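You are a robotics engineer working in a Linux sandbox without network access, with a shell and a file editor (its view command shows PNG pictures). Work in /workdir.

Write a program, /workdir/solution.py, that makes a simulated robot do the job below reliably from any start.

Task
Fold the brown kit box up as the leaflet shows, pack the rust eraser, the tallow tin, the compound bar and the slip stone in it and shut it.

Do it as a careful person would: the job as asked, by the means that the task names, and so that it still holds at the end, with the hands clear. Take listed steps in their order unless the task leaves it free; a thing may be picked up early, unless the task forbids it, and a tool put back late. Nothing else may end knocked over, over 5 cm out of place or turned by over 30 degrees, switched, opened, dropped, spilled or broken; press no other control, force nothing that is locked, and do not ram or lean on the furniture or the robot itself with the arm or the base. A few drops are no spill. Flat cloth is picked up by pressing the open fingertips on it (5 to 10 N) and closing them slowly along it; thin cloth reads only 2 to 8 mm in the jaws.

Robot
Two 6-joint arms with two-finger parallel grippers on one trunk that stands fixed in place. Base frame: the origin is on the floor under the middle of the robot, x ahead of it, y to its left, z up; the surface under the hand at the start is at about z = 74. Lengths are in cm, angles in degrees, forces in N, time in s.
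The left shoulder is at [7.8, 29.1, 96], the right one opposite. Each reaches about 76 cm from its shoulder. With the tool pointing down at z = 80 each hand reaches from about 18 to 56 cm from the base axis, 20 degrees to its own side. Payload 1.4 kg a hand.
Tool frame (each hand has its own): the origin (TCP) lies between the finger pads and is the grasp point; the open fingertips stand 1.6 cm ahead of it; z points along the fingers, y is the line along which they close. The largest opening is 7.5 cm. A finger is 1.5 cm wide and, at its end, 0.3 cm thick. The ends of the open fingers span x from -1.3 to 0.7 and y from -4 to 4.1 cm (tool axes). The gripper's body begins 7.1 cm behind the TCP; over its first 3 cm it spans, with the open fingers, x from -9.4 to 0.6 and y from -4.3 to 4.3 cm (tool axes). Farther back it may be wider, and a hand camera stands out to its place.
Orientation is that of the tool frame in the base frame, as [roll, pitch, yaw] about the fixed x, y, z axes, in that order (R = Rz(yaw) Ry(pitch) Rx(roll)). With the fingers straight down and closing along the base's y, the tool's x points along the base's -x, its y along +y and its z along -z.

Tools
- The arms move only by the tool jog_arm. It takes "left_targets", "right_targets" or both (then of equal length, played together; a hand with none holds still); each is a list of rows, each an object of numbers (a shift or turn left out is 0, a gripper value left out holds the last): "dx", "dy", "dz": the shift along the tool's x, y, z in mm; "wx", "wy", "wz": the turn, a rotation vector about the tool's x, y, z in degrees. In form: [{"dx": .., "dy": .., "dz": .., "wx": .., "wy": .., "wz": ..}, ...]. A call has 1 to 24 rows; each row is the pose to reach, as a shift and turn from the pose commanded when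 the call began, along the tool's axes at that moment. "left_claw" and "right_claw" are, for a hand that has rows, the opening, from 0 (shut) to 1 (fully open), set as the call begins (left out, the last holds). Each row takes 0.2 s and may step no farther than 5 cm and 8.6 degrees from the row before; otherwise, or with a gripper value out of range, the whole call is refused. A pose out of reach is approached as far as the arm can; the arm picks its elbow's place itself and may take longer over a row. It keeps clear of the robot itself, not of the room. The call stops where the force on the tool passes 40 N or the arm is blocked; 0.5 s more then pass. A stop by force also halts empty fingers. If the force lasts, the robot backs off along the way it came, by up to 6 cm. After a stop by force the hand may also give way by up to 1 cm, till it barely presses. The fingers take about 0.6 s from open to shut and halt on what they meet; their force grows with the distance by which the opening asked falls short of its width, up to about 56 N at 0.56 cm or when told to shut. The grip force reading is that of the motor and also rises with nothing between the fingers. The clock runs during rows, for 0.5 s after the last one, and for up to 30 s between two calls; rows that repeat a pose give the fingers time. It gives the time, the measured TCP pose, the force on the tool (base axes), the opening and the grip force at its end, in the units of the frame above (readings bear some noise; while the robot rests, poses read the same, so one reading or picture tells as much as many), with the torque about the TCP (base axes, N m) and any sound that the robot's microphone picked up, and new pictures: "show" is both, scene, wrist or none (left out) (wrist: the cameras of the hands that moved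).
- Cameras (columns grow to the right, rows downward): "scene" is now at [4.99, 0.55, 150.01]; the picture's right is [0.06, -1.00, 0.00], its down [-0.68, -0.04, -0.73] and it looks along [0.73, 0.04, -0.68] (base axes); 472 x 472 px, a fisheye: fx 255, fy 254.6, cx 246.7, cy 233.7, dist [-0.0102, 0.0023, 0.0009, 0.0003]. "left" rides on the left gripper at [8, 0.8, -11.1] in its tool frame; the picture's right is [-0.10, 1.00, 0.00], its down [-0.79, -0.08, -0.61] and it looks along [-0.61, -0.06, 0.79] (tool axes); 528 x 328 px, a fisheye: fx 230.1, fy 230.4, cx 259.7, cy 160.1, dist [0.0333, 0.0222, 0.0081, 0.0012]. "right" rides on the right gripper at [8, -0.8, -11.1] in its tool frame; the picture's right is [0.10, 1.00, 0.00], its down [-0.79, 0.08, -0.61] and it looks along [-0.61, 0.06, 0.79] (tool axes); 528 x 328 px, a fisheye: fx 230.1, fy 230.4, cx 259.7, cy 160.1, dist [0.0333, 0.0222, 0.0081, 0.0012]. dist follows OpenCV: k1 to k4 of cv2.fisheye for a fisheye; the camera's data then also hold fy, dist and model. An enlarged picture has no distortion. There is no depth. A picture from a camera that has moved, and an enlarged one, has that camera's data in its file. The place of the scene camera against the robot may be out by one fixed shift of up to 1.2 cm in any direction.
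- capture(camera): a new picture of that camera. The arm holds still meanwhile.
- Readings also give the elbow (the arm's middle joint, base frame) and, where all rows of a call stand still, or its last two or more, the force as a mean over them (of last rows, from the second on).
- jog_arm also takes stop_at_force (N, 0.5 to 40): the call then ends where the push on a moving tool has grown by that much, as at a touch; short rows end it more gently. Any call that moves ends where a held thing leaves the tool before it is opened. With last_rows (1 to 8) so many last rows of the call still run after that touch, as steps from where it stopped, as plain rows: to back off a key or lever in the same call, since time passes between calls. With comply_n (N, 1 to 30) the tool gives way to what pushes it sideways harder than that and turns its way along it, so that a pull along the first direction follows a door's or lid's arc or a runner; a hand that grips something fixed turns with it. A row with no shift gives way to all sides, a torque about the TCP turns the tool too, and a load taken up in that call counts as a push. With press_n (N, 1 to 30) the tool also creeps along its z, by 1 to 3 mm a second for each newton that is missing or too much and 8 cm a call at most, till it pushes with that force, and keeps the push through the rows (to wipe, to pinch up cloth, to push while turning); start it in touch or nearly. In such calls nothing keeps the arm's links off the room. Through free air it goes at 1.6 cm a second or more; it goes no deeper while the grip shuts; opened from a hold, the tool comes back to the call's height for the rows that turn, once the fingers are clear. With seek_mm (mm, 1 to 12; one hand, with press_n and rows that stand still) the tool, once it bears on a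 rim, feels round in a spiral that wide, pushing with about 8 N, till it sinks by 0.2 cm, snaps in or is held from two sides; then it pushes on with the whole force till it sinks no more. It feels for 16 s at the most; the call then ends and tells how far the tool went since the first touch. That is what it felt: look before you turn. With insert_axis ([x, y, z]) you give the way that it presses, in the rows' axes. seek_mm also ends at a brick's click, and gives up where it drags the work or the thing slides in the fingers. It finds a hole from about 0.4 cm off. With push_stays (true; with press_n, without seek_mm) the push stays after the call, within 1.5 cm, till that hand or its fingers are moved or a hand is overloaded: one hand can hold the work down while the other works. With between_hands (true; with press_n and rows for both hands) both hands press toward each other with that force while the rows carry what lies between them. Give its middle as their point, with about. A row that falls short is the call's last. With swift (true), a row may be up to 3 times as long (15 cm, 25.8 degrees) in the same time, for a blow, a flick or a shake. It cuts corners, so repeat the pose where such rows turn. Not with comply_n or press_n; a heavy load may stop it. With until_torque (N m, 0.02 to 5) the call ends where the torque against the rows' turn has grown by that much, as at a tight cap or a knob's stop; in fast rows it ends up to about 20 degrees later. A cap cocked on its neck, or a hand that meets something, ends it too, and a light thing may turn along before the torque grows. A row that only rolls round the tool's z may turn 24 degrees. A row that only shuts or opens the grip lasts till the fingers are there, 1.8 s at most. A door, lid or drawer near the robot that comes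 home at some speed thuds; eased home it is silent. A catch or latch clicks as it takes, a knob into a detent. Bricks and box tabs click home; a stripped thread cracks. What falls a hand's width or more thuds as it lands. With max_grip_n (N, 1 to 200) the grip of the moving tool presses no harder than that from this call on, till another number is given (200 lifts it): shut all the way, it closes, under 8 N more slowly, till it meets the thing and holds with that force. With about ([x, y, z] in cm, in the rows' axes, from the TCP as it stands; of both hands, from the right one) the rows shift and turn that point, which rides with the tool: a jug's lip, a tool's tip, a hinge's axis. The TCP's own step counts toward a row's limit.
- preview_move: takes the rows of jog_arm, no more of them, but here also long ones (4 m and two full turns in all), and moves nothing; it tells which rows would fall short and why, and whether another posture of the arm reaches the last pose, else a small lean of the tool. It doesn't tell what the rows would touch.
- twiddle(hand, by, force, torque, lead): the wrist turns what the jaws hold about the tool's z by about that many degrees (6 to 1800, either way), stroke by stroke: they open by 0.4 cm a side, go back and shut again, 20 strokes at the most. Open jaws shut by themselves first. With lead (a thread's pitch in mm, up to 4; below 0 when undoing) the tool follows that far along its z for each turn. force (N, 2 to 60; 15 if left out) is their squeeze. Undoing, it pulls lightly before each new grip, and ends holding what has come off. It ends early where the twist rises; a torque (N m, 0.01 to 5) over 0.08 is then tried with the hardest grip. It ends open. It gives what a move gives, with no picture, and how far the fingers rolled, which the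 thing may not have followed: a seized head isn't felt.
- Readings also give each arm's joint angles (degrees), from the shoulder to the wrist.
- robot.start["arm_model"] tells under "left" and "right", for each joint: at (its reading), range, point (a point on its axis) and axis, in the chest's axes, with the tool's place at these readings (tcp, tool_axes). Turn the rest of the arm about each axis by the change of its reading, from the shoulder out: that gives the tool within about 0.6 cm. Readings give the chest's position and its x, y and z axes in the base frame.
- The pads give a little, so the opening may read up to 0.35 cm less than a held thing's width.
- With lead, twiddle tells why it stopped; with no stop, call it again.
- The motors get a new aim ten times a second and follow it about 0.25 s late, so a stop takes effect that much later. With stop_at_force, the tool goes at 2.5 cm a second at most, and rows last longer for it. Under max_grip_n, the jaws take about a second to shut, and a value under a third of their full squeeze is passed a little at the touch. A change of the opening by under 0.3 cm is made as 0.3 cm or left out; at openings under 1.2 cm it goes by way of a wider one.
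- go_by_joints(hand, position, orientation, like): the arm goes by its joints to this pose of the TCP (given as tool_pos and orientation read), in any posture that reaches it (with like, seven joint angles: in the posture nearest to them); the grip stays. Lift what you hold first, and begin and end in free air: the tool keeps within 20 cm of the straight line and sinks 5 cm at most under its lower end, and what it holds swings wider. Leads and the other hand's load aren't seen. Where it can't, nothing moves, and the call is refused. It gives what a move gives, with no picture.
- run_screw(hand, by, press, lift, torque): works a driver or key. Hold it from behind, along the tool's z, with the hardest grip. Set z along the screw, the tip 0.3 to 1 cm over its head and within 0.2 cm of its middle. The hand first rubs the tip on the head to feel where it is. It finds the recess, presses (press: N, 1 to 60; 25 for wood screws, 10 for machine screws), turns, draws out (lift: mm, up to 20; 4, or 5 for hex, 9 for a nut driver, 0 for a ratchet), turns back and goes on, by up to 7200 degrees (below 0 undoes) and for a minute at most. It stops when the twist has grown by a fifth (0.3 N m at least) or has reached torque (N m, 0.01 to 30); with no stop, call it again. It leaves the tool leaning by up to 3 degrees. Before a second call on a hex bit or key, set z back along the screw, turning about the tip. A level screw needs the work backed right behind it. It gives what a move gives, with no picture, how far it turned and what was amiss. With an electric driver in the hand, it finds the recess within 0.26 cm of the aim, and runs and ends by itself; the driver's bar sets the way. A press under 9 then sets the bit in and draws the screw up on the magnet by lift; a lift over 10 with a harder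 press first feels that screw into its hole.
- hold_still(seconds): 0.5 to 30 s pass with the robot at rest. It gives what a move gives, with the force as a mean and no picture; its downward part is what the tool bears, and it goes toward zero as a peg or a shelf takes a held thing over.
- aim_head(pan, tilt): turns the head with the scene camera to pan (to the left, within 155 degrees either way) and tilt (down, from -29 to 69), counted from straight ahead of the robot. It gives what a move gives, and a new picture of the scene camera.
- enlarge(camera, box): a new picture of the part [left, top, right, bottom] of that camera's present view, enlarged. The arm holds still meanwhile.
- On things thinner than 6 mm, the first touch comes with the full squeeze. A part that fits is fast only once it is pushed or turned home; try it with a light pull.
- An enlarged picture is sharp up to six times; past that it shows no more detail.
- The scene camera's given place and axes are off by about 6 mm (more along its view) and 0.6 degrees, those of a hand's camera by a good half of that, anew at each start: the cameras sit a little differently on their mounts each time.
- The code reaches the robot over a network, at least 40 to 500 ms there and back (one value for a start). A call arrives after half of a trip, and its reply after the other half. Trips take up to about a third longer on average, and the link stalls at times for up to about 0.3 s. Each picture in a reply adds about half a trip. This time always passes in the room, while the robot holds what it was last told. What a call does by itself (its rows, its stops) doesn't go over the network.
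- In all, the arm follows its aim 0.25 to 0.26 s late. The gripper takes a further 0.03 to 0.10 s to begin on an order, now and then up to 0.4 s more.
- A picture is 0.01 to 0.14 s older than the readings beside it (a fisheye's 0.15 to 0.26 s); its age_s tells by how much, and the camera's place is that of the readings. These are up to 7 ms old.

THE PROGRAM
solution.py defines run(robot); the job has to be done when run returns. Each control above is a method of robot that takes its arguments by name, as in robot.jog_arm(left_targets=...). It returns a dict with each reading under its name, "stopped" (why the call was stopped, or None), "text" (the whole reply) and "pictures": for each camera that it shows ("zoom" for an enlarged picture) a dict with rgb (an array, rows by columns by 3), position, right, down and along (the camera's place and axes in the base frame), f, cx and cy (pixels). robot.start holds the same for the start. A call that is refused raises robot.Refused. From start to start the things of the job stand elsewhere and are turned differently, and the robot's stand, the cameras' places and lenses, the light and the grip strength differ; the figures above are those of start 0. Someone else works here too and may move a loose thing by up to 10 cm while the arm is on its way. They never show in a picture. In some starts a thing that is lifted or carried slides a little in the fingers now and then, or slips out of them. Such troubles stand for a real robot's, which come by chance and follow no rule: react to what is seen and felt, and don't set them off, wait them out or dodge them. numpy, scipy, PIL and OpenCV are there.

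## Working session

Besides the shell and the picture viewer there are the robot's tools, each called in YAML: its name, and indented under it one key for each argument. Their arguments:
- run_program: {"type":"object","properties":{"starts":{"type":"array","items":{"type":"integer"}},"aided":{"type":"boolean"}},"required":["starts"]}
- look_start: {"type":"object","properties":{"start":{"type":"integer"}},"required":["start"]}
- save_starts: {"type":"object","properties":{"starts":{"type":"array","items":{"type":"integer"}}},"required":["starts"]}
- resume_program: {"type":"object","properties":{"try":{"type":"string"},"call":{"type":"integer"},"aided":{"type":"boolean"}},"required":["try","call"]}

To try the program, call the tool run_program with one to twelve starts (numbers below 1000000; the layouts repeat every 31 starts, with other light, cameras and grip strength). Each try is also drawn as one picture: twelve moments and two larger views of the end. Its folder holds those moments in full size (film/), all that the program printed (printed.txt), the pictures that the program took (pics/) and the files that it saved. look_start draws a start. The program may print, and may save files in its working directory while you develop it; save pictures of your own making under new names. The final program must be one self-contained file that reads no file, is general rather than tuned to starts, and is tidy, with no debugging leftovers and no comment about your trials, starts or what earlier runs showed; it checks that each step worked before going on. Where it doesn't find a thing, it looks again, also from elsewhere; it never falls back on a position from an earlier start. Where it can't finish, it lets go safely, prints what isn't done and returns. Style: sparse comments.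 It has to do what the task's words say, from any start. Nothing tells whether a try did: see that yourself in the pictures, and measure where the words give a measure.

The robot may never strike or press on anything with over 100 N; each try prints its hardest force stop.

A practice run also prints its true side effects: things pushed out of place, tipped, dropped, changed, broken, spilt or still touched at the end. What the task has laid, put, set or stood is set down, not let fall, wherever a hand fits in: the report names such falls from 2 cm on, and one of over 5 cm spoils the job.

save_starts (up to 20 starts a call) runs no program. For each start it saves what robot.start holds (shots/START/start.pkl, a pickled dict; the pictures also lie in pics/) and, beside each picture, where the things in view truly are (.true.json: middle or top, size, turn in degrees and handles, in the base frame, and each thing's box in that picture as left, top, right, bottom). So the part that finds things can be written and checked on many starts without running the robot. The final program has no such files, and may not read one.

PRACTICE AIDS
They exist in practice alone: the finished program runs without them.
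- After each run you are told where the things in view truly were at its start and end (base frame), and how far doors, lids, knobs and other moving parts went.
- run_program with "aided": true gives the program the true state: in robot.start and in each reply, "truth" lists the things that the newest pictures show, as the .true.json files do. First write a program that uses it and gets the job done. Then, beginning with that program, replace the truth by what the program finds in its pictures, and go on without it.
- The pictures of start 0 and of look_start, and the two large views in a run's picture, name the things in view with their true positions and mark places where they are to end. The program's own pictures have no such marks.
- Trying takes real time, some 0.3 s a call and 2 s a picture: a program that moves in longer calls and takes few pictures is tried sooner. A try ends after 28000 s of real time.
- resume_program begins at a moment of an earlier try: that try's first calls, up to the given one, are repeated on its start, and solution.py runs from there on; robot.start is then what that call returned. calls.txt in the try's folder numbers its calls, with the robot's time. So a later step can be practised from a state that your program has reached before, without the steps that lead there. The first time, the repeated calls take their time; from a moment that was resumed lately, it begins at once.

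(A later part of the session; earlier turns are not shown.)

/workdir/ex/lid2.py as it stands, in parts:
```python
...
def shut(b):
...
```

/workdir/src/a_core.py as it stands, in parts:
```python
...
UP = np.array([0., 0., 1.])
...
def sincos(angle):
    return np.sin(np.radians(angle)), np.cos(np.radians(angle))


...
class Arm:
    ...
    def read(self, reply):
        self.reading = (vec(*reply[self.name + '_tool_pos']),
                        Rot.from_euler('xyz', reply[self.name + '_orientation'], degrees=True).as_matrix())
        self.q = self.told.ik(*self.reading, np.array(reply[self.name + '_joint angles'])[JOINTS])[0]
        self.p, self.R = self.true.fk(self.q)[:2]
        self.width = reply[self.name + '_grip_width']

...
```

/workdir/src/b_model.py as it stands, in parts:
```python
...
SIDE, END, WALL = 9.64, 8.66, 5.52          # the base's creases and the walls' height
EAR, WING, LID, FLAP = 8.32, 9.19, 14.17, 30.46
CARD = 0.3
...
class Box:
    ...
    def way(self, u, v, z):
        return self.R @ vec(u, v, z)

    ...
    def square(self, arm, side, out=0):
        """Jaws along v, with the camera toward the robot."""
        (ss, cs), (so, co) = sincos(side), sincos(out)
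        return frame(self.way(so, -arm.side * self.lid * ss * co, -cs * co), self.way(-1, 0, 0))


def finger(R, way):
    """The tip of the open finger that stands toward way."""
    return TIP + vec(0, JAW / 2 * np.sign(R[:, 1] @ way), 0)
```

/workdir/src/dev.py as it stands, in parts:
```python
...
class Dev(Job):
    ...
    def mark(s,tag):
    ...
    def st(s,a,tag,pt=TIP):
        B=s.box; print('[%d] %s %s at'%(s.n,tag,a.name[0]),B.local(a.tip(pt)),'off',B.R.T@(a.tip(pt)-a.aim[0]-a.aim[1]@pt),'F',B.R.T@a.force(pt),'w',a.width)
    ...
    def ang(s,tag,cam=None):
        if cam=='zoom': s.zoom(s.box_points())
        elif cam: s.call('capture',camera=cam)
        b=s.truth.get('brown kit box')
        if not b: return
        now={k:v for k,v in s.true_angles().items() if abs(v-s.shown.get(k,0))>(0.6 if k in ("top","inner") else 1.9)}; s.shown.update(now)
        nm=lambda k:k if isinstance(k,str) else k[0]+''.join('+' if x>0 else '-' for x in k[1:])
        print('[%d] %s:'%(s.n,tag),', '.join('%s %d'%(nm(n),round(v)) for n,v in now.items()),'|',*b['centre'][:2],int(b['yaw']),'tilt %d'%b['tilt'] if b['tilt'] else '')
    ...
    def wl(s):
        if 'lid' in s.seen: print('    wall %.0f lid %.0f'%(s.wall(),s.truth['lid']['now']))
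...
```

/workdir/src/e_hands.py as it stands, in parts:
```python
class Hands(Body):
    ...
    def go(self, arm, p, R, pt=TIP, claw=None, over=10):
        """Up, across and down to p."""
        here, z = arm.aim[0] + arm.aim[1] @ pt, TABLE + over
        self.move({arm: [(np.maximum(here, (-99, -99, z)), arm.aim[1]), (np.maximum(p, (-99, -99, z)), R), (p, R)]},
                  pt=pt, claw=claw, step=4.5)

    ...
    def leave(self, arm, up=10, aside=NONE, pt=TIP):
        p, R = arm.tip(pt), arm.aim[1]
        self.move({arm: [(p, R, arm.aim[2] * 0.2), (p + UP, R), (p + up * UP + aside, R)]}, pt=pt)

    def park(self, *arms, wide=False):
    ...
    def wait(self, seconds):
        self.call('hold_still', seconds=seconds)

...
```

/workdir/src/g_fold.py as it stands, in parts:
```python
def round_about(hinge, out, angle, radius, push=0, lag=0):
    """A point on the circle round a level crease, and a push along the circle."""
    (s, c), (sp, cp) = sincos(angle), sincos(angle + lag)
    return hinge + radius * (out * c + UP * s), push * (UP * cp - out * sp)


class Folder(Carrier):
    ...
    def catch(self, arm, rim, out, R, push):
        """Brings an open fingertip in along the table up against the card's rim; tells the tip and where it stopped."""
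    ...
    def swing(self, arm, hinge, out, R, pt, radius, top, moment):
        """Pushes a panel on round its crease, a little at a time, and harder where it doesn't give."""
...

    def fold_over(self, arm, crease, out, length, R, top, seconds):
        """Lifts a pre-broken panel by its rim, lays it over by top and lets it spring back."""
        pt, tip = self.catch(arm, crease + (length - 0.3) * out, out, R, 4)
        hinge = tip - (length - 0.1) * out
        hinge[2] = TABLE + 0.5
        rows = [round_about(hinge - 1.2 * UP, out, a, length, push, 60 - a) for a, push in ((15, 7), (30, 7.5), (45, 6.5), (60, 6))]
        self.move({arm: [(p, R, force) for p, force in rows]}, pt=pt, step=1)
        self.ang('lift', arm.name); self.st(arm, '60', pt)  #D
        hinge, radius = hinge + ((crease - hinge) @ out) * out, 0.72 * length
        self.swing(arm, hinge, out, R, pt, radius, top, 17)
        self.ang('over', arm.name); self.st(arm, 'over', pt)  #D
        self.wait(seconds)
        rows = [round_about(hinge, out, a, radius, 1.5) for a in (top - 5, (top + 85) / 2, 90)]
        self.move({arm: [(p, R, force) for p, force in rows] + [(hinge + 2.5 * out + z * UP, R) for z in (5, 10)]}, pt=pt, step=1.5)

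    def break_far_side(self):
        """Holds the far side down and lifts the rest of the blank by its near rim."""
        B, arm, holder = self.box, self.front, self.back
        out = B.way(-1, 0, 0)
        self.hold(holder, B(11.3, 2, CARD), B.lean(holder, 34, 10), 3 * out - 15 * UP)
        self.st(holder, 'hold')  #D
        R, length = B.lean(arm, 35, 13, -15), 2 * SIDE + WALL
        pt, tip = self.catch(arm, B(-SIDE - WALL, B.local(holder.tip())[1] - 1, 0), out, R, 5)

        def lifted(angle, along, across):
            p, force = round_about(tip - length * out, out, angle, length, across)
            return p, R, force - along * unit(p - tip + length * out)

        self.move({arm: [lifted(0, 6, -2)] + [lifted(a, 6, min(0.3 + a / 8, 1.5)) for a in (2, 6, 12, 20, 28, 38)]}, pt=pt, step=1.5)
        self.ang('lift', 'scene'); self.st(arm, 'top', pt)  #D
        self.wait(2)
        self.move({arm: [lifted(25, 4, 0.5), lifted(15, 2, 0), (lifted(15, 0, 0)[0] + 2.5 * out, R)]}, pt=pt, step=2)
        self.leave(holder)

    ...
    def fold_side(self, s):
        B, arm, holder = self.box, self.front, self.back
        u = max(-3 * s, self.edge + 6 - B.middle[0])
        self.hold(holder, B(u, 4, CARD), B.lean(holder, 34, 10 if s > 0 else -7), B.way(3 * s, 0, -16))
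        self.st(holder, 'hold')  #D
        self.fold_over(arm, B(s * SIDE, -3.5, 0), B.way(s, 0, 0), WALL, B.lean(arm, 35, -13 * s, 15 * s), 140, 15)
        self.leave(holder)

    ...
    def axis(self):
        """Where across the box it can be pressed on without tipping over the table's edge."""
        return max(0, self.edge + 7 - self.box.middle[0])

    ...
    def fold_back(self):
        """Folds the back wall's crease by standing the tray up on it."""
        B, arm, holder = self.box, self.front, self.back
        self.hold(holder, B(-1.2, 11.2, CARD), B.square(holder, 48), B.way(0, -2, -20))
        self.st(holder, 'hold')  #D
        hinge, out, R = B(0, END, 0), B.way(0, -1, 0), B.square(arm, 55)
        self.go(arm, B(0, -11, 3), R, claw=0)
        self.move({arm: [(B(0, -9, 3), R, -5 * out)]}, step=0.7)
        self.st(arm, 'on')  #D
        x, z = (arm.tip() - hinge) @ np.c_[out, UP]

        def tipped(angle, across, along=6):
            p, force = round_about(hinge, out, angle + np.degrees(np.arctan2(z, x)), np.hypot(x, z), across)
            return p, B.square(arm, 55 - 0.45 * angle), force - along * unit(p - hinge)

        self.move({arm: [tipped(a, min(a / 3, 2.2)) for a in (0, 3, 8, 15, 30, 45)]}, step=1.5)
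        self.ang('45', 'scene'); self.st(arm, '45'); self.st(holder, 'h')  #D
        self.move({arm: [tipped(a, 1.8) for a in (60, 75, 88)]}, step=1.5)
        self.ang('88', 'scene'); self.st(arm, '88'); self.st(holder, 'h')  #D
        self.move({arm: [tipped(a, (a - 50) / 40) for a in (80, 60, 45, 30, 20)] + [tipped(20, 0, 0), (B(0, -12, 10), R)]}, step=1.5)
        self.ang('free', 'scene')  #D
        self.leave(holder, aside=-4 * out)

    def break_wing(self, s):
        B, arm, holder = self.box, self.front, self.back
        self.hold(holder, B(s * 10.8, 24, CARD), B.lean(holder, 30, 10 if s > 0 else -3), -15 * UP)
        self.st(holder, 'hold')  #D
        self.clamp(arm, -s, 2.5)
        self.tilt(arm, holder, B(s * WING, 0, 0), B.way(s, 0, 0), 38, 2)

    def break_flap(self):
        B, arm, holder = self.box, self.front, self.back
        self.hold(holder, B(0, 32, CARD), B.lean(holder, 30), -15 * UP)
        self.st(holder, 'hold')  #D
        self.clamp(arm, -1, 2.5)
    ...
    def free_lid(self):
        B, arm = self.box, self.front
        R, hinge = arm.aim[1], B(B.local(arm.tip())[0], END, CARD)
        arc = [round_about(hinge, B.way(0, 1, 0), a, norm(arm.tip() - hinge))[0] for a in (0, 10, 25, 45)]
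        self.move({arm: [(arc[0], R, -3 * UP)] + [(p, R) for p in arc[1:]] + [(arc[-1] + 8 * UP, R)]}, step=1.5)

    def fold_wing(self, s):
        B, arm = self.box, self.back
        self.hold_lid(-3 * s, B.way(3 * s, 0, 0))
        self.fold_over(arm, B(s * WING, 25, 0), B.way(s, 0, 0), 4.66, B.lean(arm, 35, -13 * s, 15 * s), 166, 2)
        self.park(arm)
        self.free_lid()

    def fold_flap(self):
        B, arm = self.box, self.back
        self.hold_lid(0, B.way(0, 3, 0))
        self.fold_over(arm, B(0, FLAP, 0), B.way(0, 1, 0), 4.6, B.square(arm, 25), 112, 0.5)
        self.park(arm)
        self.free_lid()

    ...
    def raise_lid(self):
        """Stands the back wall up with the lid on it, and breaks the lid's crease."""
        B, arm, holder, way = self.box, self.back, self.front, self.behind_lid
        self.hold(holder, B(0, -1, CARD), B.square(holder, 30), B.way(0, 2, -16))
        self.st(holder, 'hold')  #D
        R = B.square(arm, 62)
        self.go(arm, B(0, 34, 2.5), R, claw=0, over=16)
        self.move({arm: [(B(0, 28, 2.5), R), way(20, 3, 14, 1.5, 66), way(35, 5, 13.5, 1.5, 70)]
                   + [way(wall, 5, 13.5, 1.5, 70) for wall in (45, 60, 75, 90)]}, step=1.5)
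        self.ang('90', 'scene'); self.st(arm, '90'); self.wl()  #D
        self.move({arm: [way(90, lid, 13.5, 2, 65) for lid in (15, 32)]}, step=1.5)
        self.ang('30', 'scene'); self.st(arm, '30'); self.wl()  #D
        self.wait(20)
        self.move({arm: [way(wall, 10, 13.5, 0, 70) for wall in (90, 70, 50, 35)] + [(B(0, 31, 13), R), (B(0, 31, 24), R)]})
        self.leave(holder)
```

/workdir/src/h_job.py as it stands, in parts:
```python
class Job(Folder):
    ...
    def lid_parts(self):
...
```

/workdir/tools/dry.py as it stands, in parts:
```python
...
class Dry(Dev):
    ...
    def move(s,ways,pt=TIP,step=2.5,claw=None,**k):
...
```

```bash
cd /workdir; cat ex/e19.py; echo ------; cat ex/e20.py; echo -----; cat tools/dry.py tools/gt.py tools/lk.py tools/logs.sh tools/mk.py tools/lib2.py tools/mont.py tools/sh.sh; ls runs | tail -20
```

```text
def shut2(b):
    B=tbox(b); f,k=B.front,B.back; A=lambda *a:LA(B,k,*a)
    pt=finger(square(B,k,30),B.d(0,-1,0))
    b.move({k:[(B(0,27,12),square(B,k,70))]},claw=1,pt=pt)
    R=square(B,f,60); go(b,f,B(0,-12,4.5),R); b.move({f:[(B(0,-9,4.5),R)]},step=0.7); b.st(f,'stop',B)
    b.move({k:[A(45,12,13.5,0.3,70),A(70,18,13.5,0.7,70),A(90,28,12,1.2,52),A(90,40,9.5,1.5,40),A(90,50,7,2,32)]},step=1.5,pt=pt,show='scene'); b.ang('50',None); b.st(k,'50',B,pt); wl(b,B)
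    b.move({k:[A(90,68,6.6,2.2,28)]},step=1,pt=pt,show='both'); b.ang('68',None); b.st(k,'68',B,pt); wl(b,B); b.mark('in')
    b.move({f:[(B(0,-13,5.5),R),(B(0,-12.5,8.6),R),(B(0,-10,8.6),R,B.d(0,1,0)),(B(0,-7,7.4),R,B.d(0,3,0))]},step=1,show='both'); b.ang('guide',None); b.st(f,'guide',B); wl(b,B)
    b.move({k:[A(90,80,6.6,4,24)],f:[(B(0,-7.2,7),R,B.d(0,3,0))]},step=0.5,pt={k:pt,f:TIP},show='both'); b.ang('80',None); b.st(k,'80',B,pt); wl(b,B)
    R=square(B,f,30)
    b.move({f:[(B(0,-11,8),square(B,f,50)),(B(0,-10,12),R),(B(0,-6.5,11),R)]},step=1.5,show='both'); b.ang('off',None); wl(b,B); b.mark('tucked')
    b.move({f:[(B(0,-6.5,8),R,-3*UP),(B(0,-6.5,5.8),R,-6*UP)]},step=0.7,show='both'); b.ang('down',None); b.st(f,'p',B); wl(b,B)
    for F in (15,30):
        b.move({f:[(f.tip(),R,-F*UP)]*3},show='scene'); b.ang('%d N'%F,None); b.st(f,'p',B)
    press(b,f,-3*UP); b.call('hold_still',seconds=30)
    leave(b,k,pt,d=B.d(0,8,0)); leave(b,f,d=B.d(0,-8,0)); b.ang('free'); wl(b,B); b.call('hold_still',seconds=30); b.ang('later'); wl(b,B)
    b.call('enlarge',camera='scene',box=[250,250,400,400])
def run(robot):
    b=Dev(robot)
    wing2(b,1); preflap(b); flap(b); B=tbox(b); away(b,B,B.front); preback(b); back(b); b.mark('back'); shut2(b)
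------
def run(robot):
    b=Dev(robot); B=tbox(b); f,k=B.front,B.back; A=lambda *a:LA(B,k,*a)
    pk=finger(square(B,k,30),B.d(0,-1,0)); pf=finger(square(B,f,0),B.d(0,1,0))
    def L(l,d,ln,F=0,up=0):
        s,c=sincos(l); return B(0,8.51-d*s+0.15*c,5.67+d*c+0.15*s+up),square(B,f,ln),B.d(0,F,-0.7 if F else 0)
    t=f.tip(); b.move({f:[(t+B.d(0,-4,1),f.aim[1]),(B(0,-14,16),square(B,f,20))]})
    b.move({f:[L(67,11.4,0,0,6),L(67,11.4,0,0,2),L(67,11.4,0)]},pt=pf,claw=1,step=1,show='both'); b.ang('on',None); b.st(f,'on',B,pf); wl(b,B)
    b.move({f:[L(67,10,1,2),L(67,8.6,4,4)]},pt=pf,step=0.6,show='both'); b.ang('folded',None); b.st(f,'folded',B,pf); wl(b,B)
    b.move({f:[L(74,8.6,11,4),L(81,8.6,18,4)]},pt=pf,step=0.6,show='both'); b.ang('81',None); b.st(f,'81',B,pf); wl(b,B)
    b.move({k:[A(90,84,5,4,18)]},pt=pk,step=0.6); b.st(k,'hold',B,pk)
    b.move({f:[L(82,9.5,8,0),L(82,11,0,0,1.5),L(82,12,0,0,5)]},pt=pf,step=0.8,show='both'); b.ang('off',None); wl(b,B); b.mark('tucked')
    R=square(B,f,25)
    b.move({f:[(B(0,-5.5,11),R)]*3},claw=0)
    b.move({f:[(B(0,-5.5,8),R,-2*UP),(B(0,-5.5,5.8),R,-6*UP)]},step=0.7,show='both'); b.ang('down',None); b.st(f,'p',B); wl(b,B)
    for F in (15,28):
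        b.move({f:[(f.tip(),R,-F*UP)]*3},show='scene'); b.ang('%d N'%F,None); b.st(f,'p',B)
    press(b,f,-3*UP); b.call('hold_still',seconds=30)
    leave(b,k,pk,d=B.d(0,8,0)); leave(b,f,d=B.d(0,-8,0)); b.ang('free'); wl(b,B); b.call('hold_still',seconds=30); b.ang('later'); wl(b,B)
    b.call('enlarge',camera='scene',box=[250,250,400,400])
-----
#!/usr/bin/env python3
# kinematic dry run: dry.py x y lid 'python statements on b'
import sys
exec(open('/workdir/tools/lib2.py').read())
exec(open('/workdir/src/dev.py').read())
for f in os.environ.get('EX','').split(): exec(open(f).read())
S=start(1)
def spheres(a,q,w):
    p,R,P,X=a.true.fk(q); L=[]
    n=np.cross(X[2],P[3]-P[2]); n/=np.linalg.norm(n); n*=np.sign(n[2]) if abs(n[2])>.2 else np.sign(n[0])
    for t in np.linspace(0,1,6): L.append((*(P[2]+(P[3]-P[2])*t+n*5*(1-t)),4,0))
    for t in np.linspace(0,1,5): L.append((*(P[1]+(P[2]-P[1])*t),4.5,0))
    L+=[(*(P[4]-X[4]*1),4,1),(*(P[4]-X[4]*3),3.8,1),(*P[3],4.5,1)]
    T=[(-4.4,0,z,3.2,2) for z in(-10,-13,-16)]+[(x,y,-8,1.6,3) for x in(-8.4,-5.8,-3.2,-.6) for y in(-3,0,3)]+[(x,0,-12,1.5,4) for x in(1,4)]+[(8.4,y,-12,2.2,4) for y in(-1,1)]
    for s in(-1,1): T+=[(-.3,s*(w/2+.1),1.4,.2,5),(-1,s*(w/2+.3),0,1,5),(-4,s*(w/2+.8),-3,1.3,5),(-.8,s*(w/2+.8),-3.5,1.3,5),(-7.5,s*(w/2+1),-5.8,1.3,5)]
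    L+=[(*(p+R@np.array(t[:3])),t[3],t[4]) for t in T]
    return np.array(L)
NM=['arm','wrist','roll','body','cam','finger']; TH=float(os.environ.get('TH',2))
class Dry(Dev):
    def st(s,*a,**k): pass
    ang=mark=wait=wl=st
    def look(s,*a,**k): s.park(); return s.box
    def call(s,*a,**k): return {}
    def move(s,ways,pt=TIP,step=2.5,claw=None,**k):
        rows={a:a.path(w,pt[a] if isinstance(pt,dict) else pt,step) for a,w in ways.items()}; n=max(map(len,rows.values()))
        worst=(99,);lim=(99,);deck=(99,);low=(99,)
        for a in s.arms:
            if not hasattr(a,'qc'): a.qc=a.q
            if claw is not None and a in rows: a.width=7.5*claw
        for i in range(n):
            for a,path in rows.items():
                a.command,a.aim=path[min(i,len(path)-1)]; a.q,e,e2=a.true.ik(*a.aim[:2],a.q,TIP,4); e+=e2/10; a.qc,ec,_=a.true.ik(*a.command,a.q); a.p,a.R=a.aim[:2]
                for q,ee in((a.q,e),(a.qc,ec)):
                    m=np.minimum(q-a.true.limits[:,0],a.true.limits[:,1]-q); m[2]-=15
                    lim=min(lim,(round(m.min()-10*ee),a.name[0],'j%d'%m.argmin(),i))
            for which in('q','qc'):
                A_,B_=[spheres(a,getattr(a,which),a.width) for a in s.arms]
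                d=np.linalg.norm(A_[:,None,:3]-B_[None,:,:3],axis=2)-A_[:,None,3]-B_[None,:,3]; i0,i1=np.unravel_index(d.argmin(),d.shape)
                worst=min(worst,(round(d.min(),1),which,NM[int(A_[i0,4])],NM[int(B_[i1,4])],i))
                for T in(A_,B_):
                    T=T[T[:,4]>0]; d=np.hypot(np.maximum(T[:,0]-15,0),np.maximum(T[:,2]-89,0))-T[:,3]+np.maximum(abs(T[:,1])-41,0)
                    deck=min(deck,(round(d.min(),1),which,NM[int(T[d.argmin(),4])],i))
                    if which=='q':
                        T=T[T[:,4]<5]; d=T[:,2]-T[:,3]-74; low=min(low,(round(d.min(),1),NM[int(T[d.argmin(),4])],i))
        o=[(t,*[x if isinstance(x,str) else float(x) for x in v]) for t,v,th in(('arms',worst,TH),('limit',lim,0),('deck',deck,1),('low',low,1.5)) if v[0]<th]
        if o:
            fr=sys._getframe(1); st=[]
            while fr and len(st)<2: st.append(fr.f_code.co_name); fr=fr.f_back
            builtins.print('   !',' '.join(st),str(o).replace("'",''))
        return True
def print(*a): pass
for spec in sys.argv[2:]:
    x,y,lid,edge=map(float,spec.split(','))
    b=Dry(type('R',(),dict(start=S))); b.box=Box(lying(x,y,0,int(lid))); b.front,b.back=b.arms[::-b.box.lid]; b.edge=edge; b.leaflet=75; b.y=y
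    for stmt in sys.argv[1].split(';'):
        builtins.print(spec,stmt); b.park(); exec(stmt)
import sys,time
files=sys.argv[1:]; sys.argv=sys.argv[:1]
exec(open('/workdir/tools/lk.py').read())
RIM=float(os.environ.get('RIM',RIM))
nm=lambda k:k if isinstance(k,str) else k[0]+''.join('+' if x>0 else '-' for x in k[1:])
rng=np.random.default_rng(0)
for f in files:
    d=load(f); b=d['box']; lid=1 if np.linalg.det(d['pose'][1])>0 else -1
    if b['tilt']: continue
    T={**d['shown'],**d['true']}; A=dict(d['angles']); names=[n for n in PANELS if n in A and n not in('top','inner')]
    t=time.time(); g=Gauge(d['view'],d['pose']); p0=lying(*(d['pose'][0][:2]+rng.normal(0,.7,2)),heading(d['pose'][1])+rng.normal(0,2),lid)
    pose,ang,sc=g.fit(p0,A,names)
    print(f[5:8]+f[-8:-4],'%.1fs'%(time.time()-t),'%5.2f %5.2f %4.1f'%(*(pose[0][:2]-b['centre'][:2]),wrap(heading(pose[1])-b['yaw'],180)),'%4.0f'%sc,' '.join('%s %d/%d'%(nm(n),ang[n],T.get(n,0)) for n in names if abs(ang[n]-T.get(n,0))>float(os.environ.get('TOL',2.5))))
exec(open('/workdir/tools/lib2.py').read())
def load(f):
    d=pickle.load(open(f,'rb')); d['view']=View(d['pic'],d['fix']); return d
if __name__=='__main__' and len(sys.argv)>1:
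    ims=[]
    for f in sys.argv[1:]:
        d=load(f); ims.append(cv2.resize(d['view'].rgb[...,::-1],None,fx=1.15,fy=1.15,interpolation=cv2.INTER_CUBIC)[90:450])
    while len(ims)%2: ims.append(ims[0]*0)
    cv2.imwrite('/tmp/a.png',np.vstack([np.hstack(ims[i:i+2]) for i in range(0,len(ims),2)]))
#!/bin/bash
# logs of all starts of the last (or RUN) try
N=${RUN:-$(ls /workdir/runs | sort | tail -1 | cut -c1-3)}
for R in /workdir/runs/${N}_*; do echo "== $(basename $R)"; cat $R/log.txt | sed -E 's/ +/ /g; s/\[ /[/g; s/ \]/]/g; s/array//g; s/, approached as far as the arm can//; s/the arm can.t take that pose from this posture; //' | cut -c1-190 | sed -n "${1:-p}"; done
#!/usr/bin/env python3
# mk.py files... [@run_start:mark]
import sys,glob,base64,zlib
src=''.join(open(f).read() for f in sorted(glob.glob('/workdir/src/[a-y]_*.py')))+open('/workdir/src/dev.py').read()
for a in sys.argv[1:]:
    if a[0]=='@':
        r,m=a[1:].split(':'); f=glob.glob('/workdir/runs/%s*/mark_%s_*.pkl'%(r,m))[0]
        src+='\nRES=%r\n'%base64.b64encode(zlib.compress(open(f,'rb').read())).decode(); print(f)
    else: src+=open(a).read()
open('/workdir/solution.py','w').write(src)
import sys,os,pickle,glob,json
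os.environ['DRY']='1'
exec(''.join(open(f).read() for f in sorted(glob.glob('/workdir/src/[a-z]_*.py'))))
np.set_printoptions(precision=2,suppress=True,linewidth=200)
def loadpic(f):
    c=json.load(open(f[:-4]+'.json')); c['rgb']=cv2.imread(f)[...,::-1].copy(); return c
def draw(view,pose,angles={},S=2,extra=None):
    im=cv2.resize(view.rgb[...,::-1],None,fx=S,fy=S,interpolation=cv2.INTER_CUBIC)
    if 1:
        for u in view.project(outline(pose,angles)[0]): cv2.circle(im,(int((u[0]+.5)*S),int((u[1]+.5)*S)),1 if S>1 else 0,(255,0,0),-1)
    if extra is not None:
        for u in extra: cv2.circle(im,(int((u[0]+.5)*S),int((u[1]+.5)*S)),1,(0,0,255),-1)
    return im
def start(s): return pickle.load(open(f'/workdir/shots/{s}/start.pkl','rb'))
def truths(s,cam='scene'): return {t['name']:t for t in json.load(open(f'/workdir/shots/{s}/pics/000_{cam}.true.json'))['things']}
import sys
from PIL import Image, ImageDraw
import os
def mont(files,out,cols=2,scale=1.0):
    ims=[Image.open(f).convert('RGB') for f in files]
    ims=[i.resize((int(i.width*scale),int(i.height*scale)),Image.LANCZOS) for i in ims]
    w=max(i.width for i in ims); 
    rows=[ims[k:k+cols] for k in range(0,len(ims),cols)]
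    hs=[max(i.height for i in r) for r in rows]
    M=Image.new('RGB',(w*cols,sum(hs)))
    d=ImageDraw.Draw(M)
    for k,(i,f) in enumerate(zip(ims,files)):
        x,y=w*(k%cols),sum(hs[:k//cols])
        M.paste(i,(x,y)); d.text((x+3,y+3),os.path.basename(f),fill=(255,255,0))
    M.save(out)
if __name__=='__main__':
    mont(sys.argv[4:],sys.argv[1],int(sys.argv[2]),float(sys.argv[3]))
#!/bin/bash
# usage: sh.sh cols scale pattern [sed selection]
R=$(ls -d /workdir/runs/* | sort | tail -1); [ -n "$RUN" ] && R=$(ls -d /workdir/runs/$RUN*| tail -1)
python3 /workdir/tools/mont.py /tmp/a.png $1 $2 $(ls $R/pics/*.png | grep -v /000_ | grep -E "$3" | sed -n "${4:-p}")
046_start10
046_start24
046_start3
046_start4
046_start8
046_start9
047_start1
047_start16
047_start22
047_start27
048_start20
048_start23
048_start5
048_start7
049_start7
050_start7
051_start7
052_start7
053_start7
054_start7
```

View /workdir/start0/pics/000_scene.png

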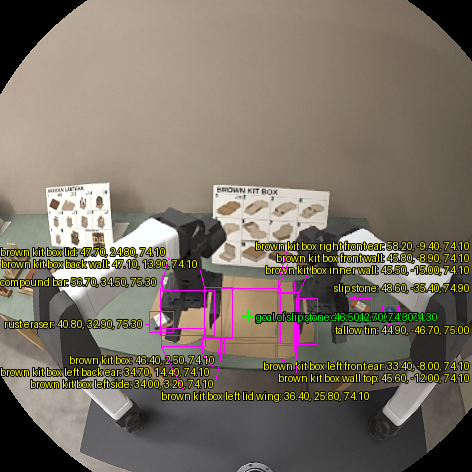

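```bash
cd /workdir; ls; ls runs/054_start7; RUN=054 tools/logs.sh | cut -c1-150 | tail -70; grep -n "def LA" -A6 ex/*.py | head -20
```

```text
ex
old
pics
runs
shots
solution.py
src
start0
tools
calls.txt
film
film.png
log.txt
look_248.pkl
look_254.pkl
look_268.pkl
look_282.pkl
look_297.pkl
look_319.pkl
look_340.pkl
look_357.pkl
look_371.pkl
mark_back_297.pkl
mark_creased_282.pkl
mark_flap_357.pkl
mark_raised_371.pkl
pics
printed.txt
solution.py
[268] look (42.5 -6.4 1) n=240: lid 0, wing+ 12, back 0 | 43.0 -5.9 1 
[271] hold l at [-0.7 32.6 0.4] off [-0.1 0.3 -0.2] F [-0.1 -0.6 -14.2] w 0.0
[273] clamp r at [-9.6 2.7 2.2] off [0.1 0.2 0.7] F [1.2 2.3 -4.9] w 0.27
[275] tilt: flap 32, lid 3 | 42.4 -0.9 0 tilt 34
[275] top r at [-10.2 8.6 17.2] off [-0.6 -0.1 -0.1] F [1.1 0.9 1.4] w 0.21
[282] look (42.0 -6.6 -1) n=243: flap 10, lid 0 | 42.4 -6.1 -1 
MARK creased 282
[285] hold l at [-1.2 11.5 0.1] off [-0. 0.1 -0.4] F [-0.1 -1.7 -18.5] w 0.0
[287] on r at [0.1 -8.5 3.6] off [0.1 0.5 0.6] F [-0.9 3.3 -0.7] w 0.0
[289] 45: front 90, back 49 | 42.5 -3.1 -1 tilt 49
[289] 45 r at [0.1 -0.3 15.2] off [0.1 0.7 0.5] F [-0.9 3.6 -4.9] w 0.0
[289] h l at [-1.3 11.5 0.1] off [-0.1 0.1 -0.4] F [-0.1 -1.6 -18.6] w 0.0
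[291] 88: back 90 | 42.6 2.7 -1 tilt 90
[291] 88 r at [0.2 12. 17.6] off [0.2 0.4 0.4] F [-1. 0.3 -8.2] w 0.0
[291] h l at [-1.3 11.5 0.1] off [-0.1 0.1 -0.4] F [-0.1 -1.5 -18.5] w 0.0
[294] free: back 25 | 42.4 -5.3 -1 tilt 25
[297] look (41.9 -6.6 -0) n=142: back 27 | 42.4 -6.1 -1 
MARK back 297
[300] hold r at [-2.6 17.7 0.1] off [0.2 -0.4 -0.4] F [2.3 -0. -15.5] w 0.0
[301] lid held: | 42.4 -5.2 -1 tilt 26
[303] down l at [14.8 25.2 0.6] off [-0.3 0.2 0.2] F [0.3 -0.8 -4.1] w 7.44
[304] in l at [14. 25.1 0.8] off [0.4 0.1 0.2] F [-4.2 -0.3 -2.5] w 7.5
[306] lift: wing+ 67 | 42.4 -5.2 -1 tilt 26
[306] 60 l at [11.4 25.1 4.1] off [-0.4 0. 0.8] F [-3.7 -0.9 0.1] w 7.47
 swing a 59 r 4.2 M 17
 swing a 76 r 4.0 M 17
 swing a 92 r 3.9 M 17
 swing a 114 r 3.7 M 17
 swing a 141 r 3.9 M 17
 swing a 160 r 3.8 M 17
 swing a 165 r 3.7 M 17
[313] over: wing+ 169 | 42.4 -5.2 -1 tilt 26
[313] over l at [5.6 25.3 1.5] off [-0.3 0.2 0.2] F [-0.5 -0.9 -5.9] w 7.44
[319] look (43.4 -4.3 9) n=68: wing+ 97 | 42.5 -5.3 -1 tilt 26
[322] hold r at [2.7 17.8 0.2] off [-0.9 -0.5 -1.] F [-3.5 -1. -12.1] w 0.0
[323] lid held: | 42.4 -5.3 -1 tilt 26
[325] down l at [-14.8 24.8 0.2] off [0.3 -0.2 0.5] F [0.8 -4.6 -9.4] w 7.44
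[326] in l at [-10.9 24.4 0.7] off [2.7 -0.6 1.] F [2.5 -3.1 -7.] w 7.44
[328] lift: wing- 72 | 42.4 -5.3 -1 tilt 26
[328] 60 l at [-7.8 23.9 4.1] off [0.9 -0.5 0.8] F [5.2 -1.6 -2.] w 7.47
 swing a 111 r 3.9 M 17
 swing a 125 r 3.6 M 17
 swing a 137 r 3.1 M 17
 swing a 149 r 2.6 M 17
 swing a 161 r 2.0 M 17
 swing a 165 r 1.6 M 17
[334] over: wing- 67 | 42.4 -5.3 -1 tilt 26
[334] over l at [-7.6 25. 0.9] off [-1.7 0.6 -0.4] F [2.1 -1.4 -4.9] w 7.47
[340] look (41.8 -6.6 1) n=86: wing- 40 | 42.4 -6.3 -1 
[343] hold r at [0. 18.2 0.1] off [-0.1 -0. -0.3] F [0.1 2.8 -14.6] w 0.0
[344] lid held: back 25 | 42.4 -5.5 -1 tilt 25
[346] down l at [0. 36.4 0.2] off [0. 0.1 0.2] F [-0.1 -0.6 -4.1] w 7.44
[347] in l at [-0.3 34.2 0.2] off [-0.3 -0.6 0.1] F [0.1 -2.8 -2.4] w 7.47
[349] lift: flap 73 | 42.4 -5.5 -1 tilt 25
[349] 60 l at [-0.4 31.1 3.8] off [-0.1 -0.9 0.5] F [-0.1 -3.9 0.8] w 7.47
 swing a 79 r 3.4 M 17
 swing a 110 r 3.7 M 17
[351] over: flap 102 | 42.4 -5.5 -1 tilt 25
[351] over l at [-0.4 29.2 4.] off [-0.1 -0.9 0.2] F [-0.1 -3.5 -0.1] w 7.47
[357] look (41.9 -6.8 -0) n=100: flap 54, back 27 | 42.4 -6.3 -1 
MARK flap 357
[360] hold r at [0. -1.4 0.1] off [-0. -0.2 -0.3] F [-0.2 1.9 -14.4] w 0.0
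[364] 90: lid 6, back 87 | 42.4 -6.4 -1 
[364] 90 l at [0.1 7.8 19.7] off [0.1 -0.1 0.6] F [-0. -1.2 -0.8] w 0.0
 wall 87 lid 6
[366] 30: lid 28, back 90 | 42.4 -6.4 -1 
[366] 30 l at [0.1 1.9 17.9] off [0.1 0.1 0.6] F [0.6 -3.4 -1.2] w 0.0
 wall 91 lid 28
[371] look (41.7 -6.5 3) n=47: lid 12, back 42 | 42.5 -6.4 -1 
MARK raised 371
ex/lid2.py:37:def LA(B,k,w,l,d,F,ln,bias=0):
ex/lid2.py-38-    s,c=sincos(w); s2,c2=sincos(w+l)
ex/lid2.py-39-    return B(0,END+WALL*c+d*c2+0.4*s2,0.15+WALL*s+d*s2-0.4*c2),square(B,k,ln),B.d(0,-F*s2+bias*c2,F*c2+bias*s2)
ex/lid2.py-40-def back(b):
ex/lid2.py-41-    B=tbox(b); f,k=B.front,B.back; A=lambda *a:LA(B,k,*a)
ex/lid2.py-42-    go(b,k,B(0,36,12),square(B,k,50),claw=0,z=88); touch(b,f,B(0,-1,0.3),square(B,f,30),4,claw=0); press(b,f,B.d(0,2,-16)); b.st(f,'hold',B)
ex/lid2.py-43-    R=square(B,k,62)
```

```bash
cd /workdir; cp -r src /tmp/src_bak2; python3 - <<'EOF'
import re
def sub(f,a,b,n=1):
    s=open(f).read(); assert s.count(a)>=1,(f,a); open(f,'w').write(s.replace(a,b) if n==0 else s.replace(a,b,n))
g='src/g_fold.py'
s=open(g).read()
i=s.index('    def fold_over('); j=s.index('    def break_far_side')
s=s[:i]+'''    def fold_over(self, arm, name, crease, out, length, R, top, seconds):
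        """Lifts a pre-broken panel by its rim, lays it over by top and lets it spring back."""
        hinge, radius, pt = crease + 0.5 * UP, 0.72 * length, finger(R, out)
        if self.angles.get(name, 0) < 45:
            lean = 0.9 * (R[:, 2] @ out) / R[2, 2]
            pt, tip = self.catch(arm, crease + (length - 0.3) * out, out, R, 4)
            felt = (tip - crease) @ out + lean - length
            if felt < -1.8 - length * (1 - sincos(self.angles.get(name, 0))[1]) and self.angles.get(name, 0) < 25:
                self.move({arm: [(tip, R), (tip + 5 * out + 0.5 * UP, R), (tip + 5 * out + 10 * UP, R)]}, pt=pt, step=1.5)
                return
            felt = np.clip(felt, -1, 1) * out
            rows = [round_about(hinge + felt - lean * out - 1.2 * UP, out, a, length, push, 60 - a)
                    for a, push in ((15, 7), (30, 7.5), (45, 6.5), (60, 6))]
            self.move({arm: [(p, R, force) for p, force in rows]}, pt=pt, step=1)
            self.ang('lift', arm.name); self.st(arm, '60', pt)  #D
            hinge += felt / 2
        else:
            self.go(arm, hinge + (length + 1) * out + 2 * UP, R, pt, claw=1)
            self.move({arm: [(round_about(hinge, out, 35, radius)[0], R)]}, pt=pt, step=1)
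        self.swing(arm, hinge, out, R, pt, radius, top, 17)
        self.ang('over', arm.name); self.st(arm, 'over', pt)  #D
        self.wait(seconds)
        rows = [round_about(hinge, out, a, radius, 1.5) for a in (top - 5, (top + 85) / 2, 90)]
        self.move({arm: [(p, R, force) for p, force in rows] + [(hinge + 2.5 * out + z * UP, R) for z in (5, 10)]}, pt=pt, step=1.5)

'''+s[j:]
s=s.replace("self.fold_over(arm, B(s * SIDE, -3.5, 0)","self.fold_over(arm, ('side', s), B(s * SIDE, -3.5, 0)")
s=s.replace("self.fold_over(arm, B(s * WING, 25, 0)","self.fold_over(arm, ('wing', s), B(s * WING, 25, 0)")
s=s.replace('''    def fold_flap(self):
        B, arm''','''    def fold_flap(self, top):
        B, arm''')
s=s.replace("self.fold_over(arm, B(0, FLAP, 0), B.way(0, 1, 0), 4.6, B.square(arm, 25), 112, 0.5)","self.fold_over(arm, 'flap', B(0, FLAP, 0), B.way(0, 1, 0), 4.6, B.square(arm, 25), top, 0.5)")
s=s.replace('''        self.leave(holder, aside=-4 * out)
''','''        self.leave(holder, aside=-4 * out)
        self.park(holder)
        self.rock_back()

    def rock_back(self):
        """Brings the tray, which may stay tipped up on the folded back crease, down on the table."""
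        B, arm = self.box, self.front
        R = B.square(arm, 5)
        arc = [round_about(B(self.axis(), END, CARD), B.way(0, -1, 0), a, 6)[0] for a in (55, 35, 20, 4)]
        self.go(arm, arc[0], R, claw=0, over=17)
        self.move({arm: [(p, R) for p in arc[1:]] + [(arc[-1], R, -2 * UP)]}, step=0.7)
        self.leave(arm, 14)
''')
s=s.replace('''[(arc[-1] + 8 * UP, R)]}, step=1.5)
''','''[(arc[-1] + 8 * UP, R)]}, step=1.5)
        self.rock_back()
''')
s=s.replace('''        self.wait(20)
''','''        self.wait(30)
''')
s+='''
    def on_lid(self, lid, along, side, push=0, up=0):
        """A way for the front hand: on the lid's outside, with the back wall upright."""
        B, (s, c) = self.box, sincos(lid)
        return (B(0, END - CARD / 2 * (1 - c) - along * s, WALL + CARD / 2 * (1 + s) + along * c + up), B.square(self.front, side),
                B.way(0, push, -0.7 * (push > 0)))

    def shut_lid(self):
        """One hand brings the lid over; the other straddles its edge, steers the flap in and presses it home."""
        B, front, back, behind, on = self.box, self.front, self.back, self.behind_lid, self.on_lid
        pushing, sliding = finger(B.square(back, 30), B.way(0, -1, 0)), finger(B.square(front, 0), B.way(0, 1, 0))
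        self.go(back, B(0, 31, 12), B.square(back, 70), pushing, claw=1, over=24)
        R = B.square(front, 60)
        self.go(front, B(0, -12, 4.5), R, claw=0)
        self.move({front: [(B(0, -9, 4.5), R)]}, step=0.7)
        self.st(front, 'stop')  #D
        self.move({back: [behind(*way) for way in ((32, 8, 13.5, 0, 70), (45, 12, 13.5, 0.3, 70), (70, 18, 13.5, 0.7, 70),
                                                   (90, 28, 12, 1.2, 52), (90, 40, 9.5, 1.5, 40), (90, 50, 7, 2, 32))]},
                  pt=pushing, step=1.5)
        self.ang('50', 'scene'); self.st(back, '50', pushing); self.wl()  #D
        self.move({back: [behind(90, 68, 6.6, 2.2, 28)]}, pt=pushing, step=1)
        self.ang('68', 'zoom'); self.st(back, '68', pushing); self.wl()  #D
        self.move({front: [(B(0, -13, 5.5), R), (B(0, -14, 16), B.square(front, 20))]})
        self.move({front: [on(67, 11.4, 0, 0, up) for up in (6, 2, 0)]}, pt=sliding, claw=1, step=1)
        self.ang('on', 'scene'); self.st(front, 'on', sliding); self.wl()  #D
        self.move({front: [on(67, 10, 1, 2), on(67, 8.6, 4, 4)]}, pt=sliding, step=0.6)
        self.ang('folded', 'left'); self.st(front, 'folded', sliding); self.wl()  #D
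        self.move({front: [on(74, 8.6, 11, 4), on(81, 8.6, 18, 4)]}, pt=sliding, step=0.6)
        self.ang('81', 'right'); self.st(front, '81', sliding); self.wl()  #D
        self.move({back: [behind(90, 84, 5, 4, 18)]}, pt=pushing, step=0.6)
        self.move({front: [on(82, 9.5, 8), on(82, 11, 0, 0, 1.5), on(82, 12, 0, 0, 5)]}, pt=sliding, step=0.8)
        self.ang('off', 'zoom'); self.st(back, 'off', pushing); self.wl()  #D
        R = B.square(front, 25)
        self.move({front: [(B(0, -5.5, 11), R)] * 3}, claw=0)
        self.move({front: [(B(0, -5.5, 8), R, -2 * UP), (B(0, -5.5, 5.8), R, -6 * UP)]}, step=0.7)
        self.ang('down', 'scene'); self.st(front, 'down')  #D
        self.move({front: [(front.tip(), R, -12 * UP)] * 3})
        self.ang('12', 'scene'); self.st(front, '12')  #D
        self.wait(30)
        self.leave(back, aside=B.way(0, 8, 0), pt=pushing)
        self.leave(front, aside=B.way(0, -8, 0))
'''
open(g,'w').write(s)
EOF
cat > ex/r4.py <<'EOF'
def run(robot):
    b=Dev(robot)
    b.lid_parts(); b.pack(); b.mark('packed'); b.shut()
EOF
sed -n 1,30p runs/054_start7/printed.txt | cut -c1-220
```

```text
(no output)
```

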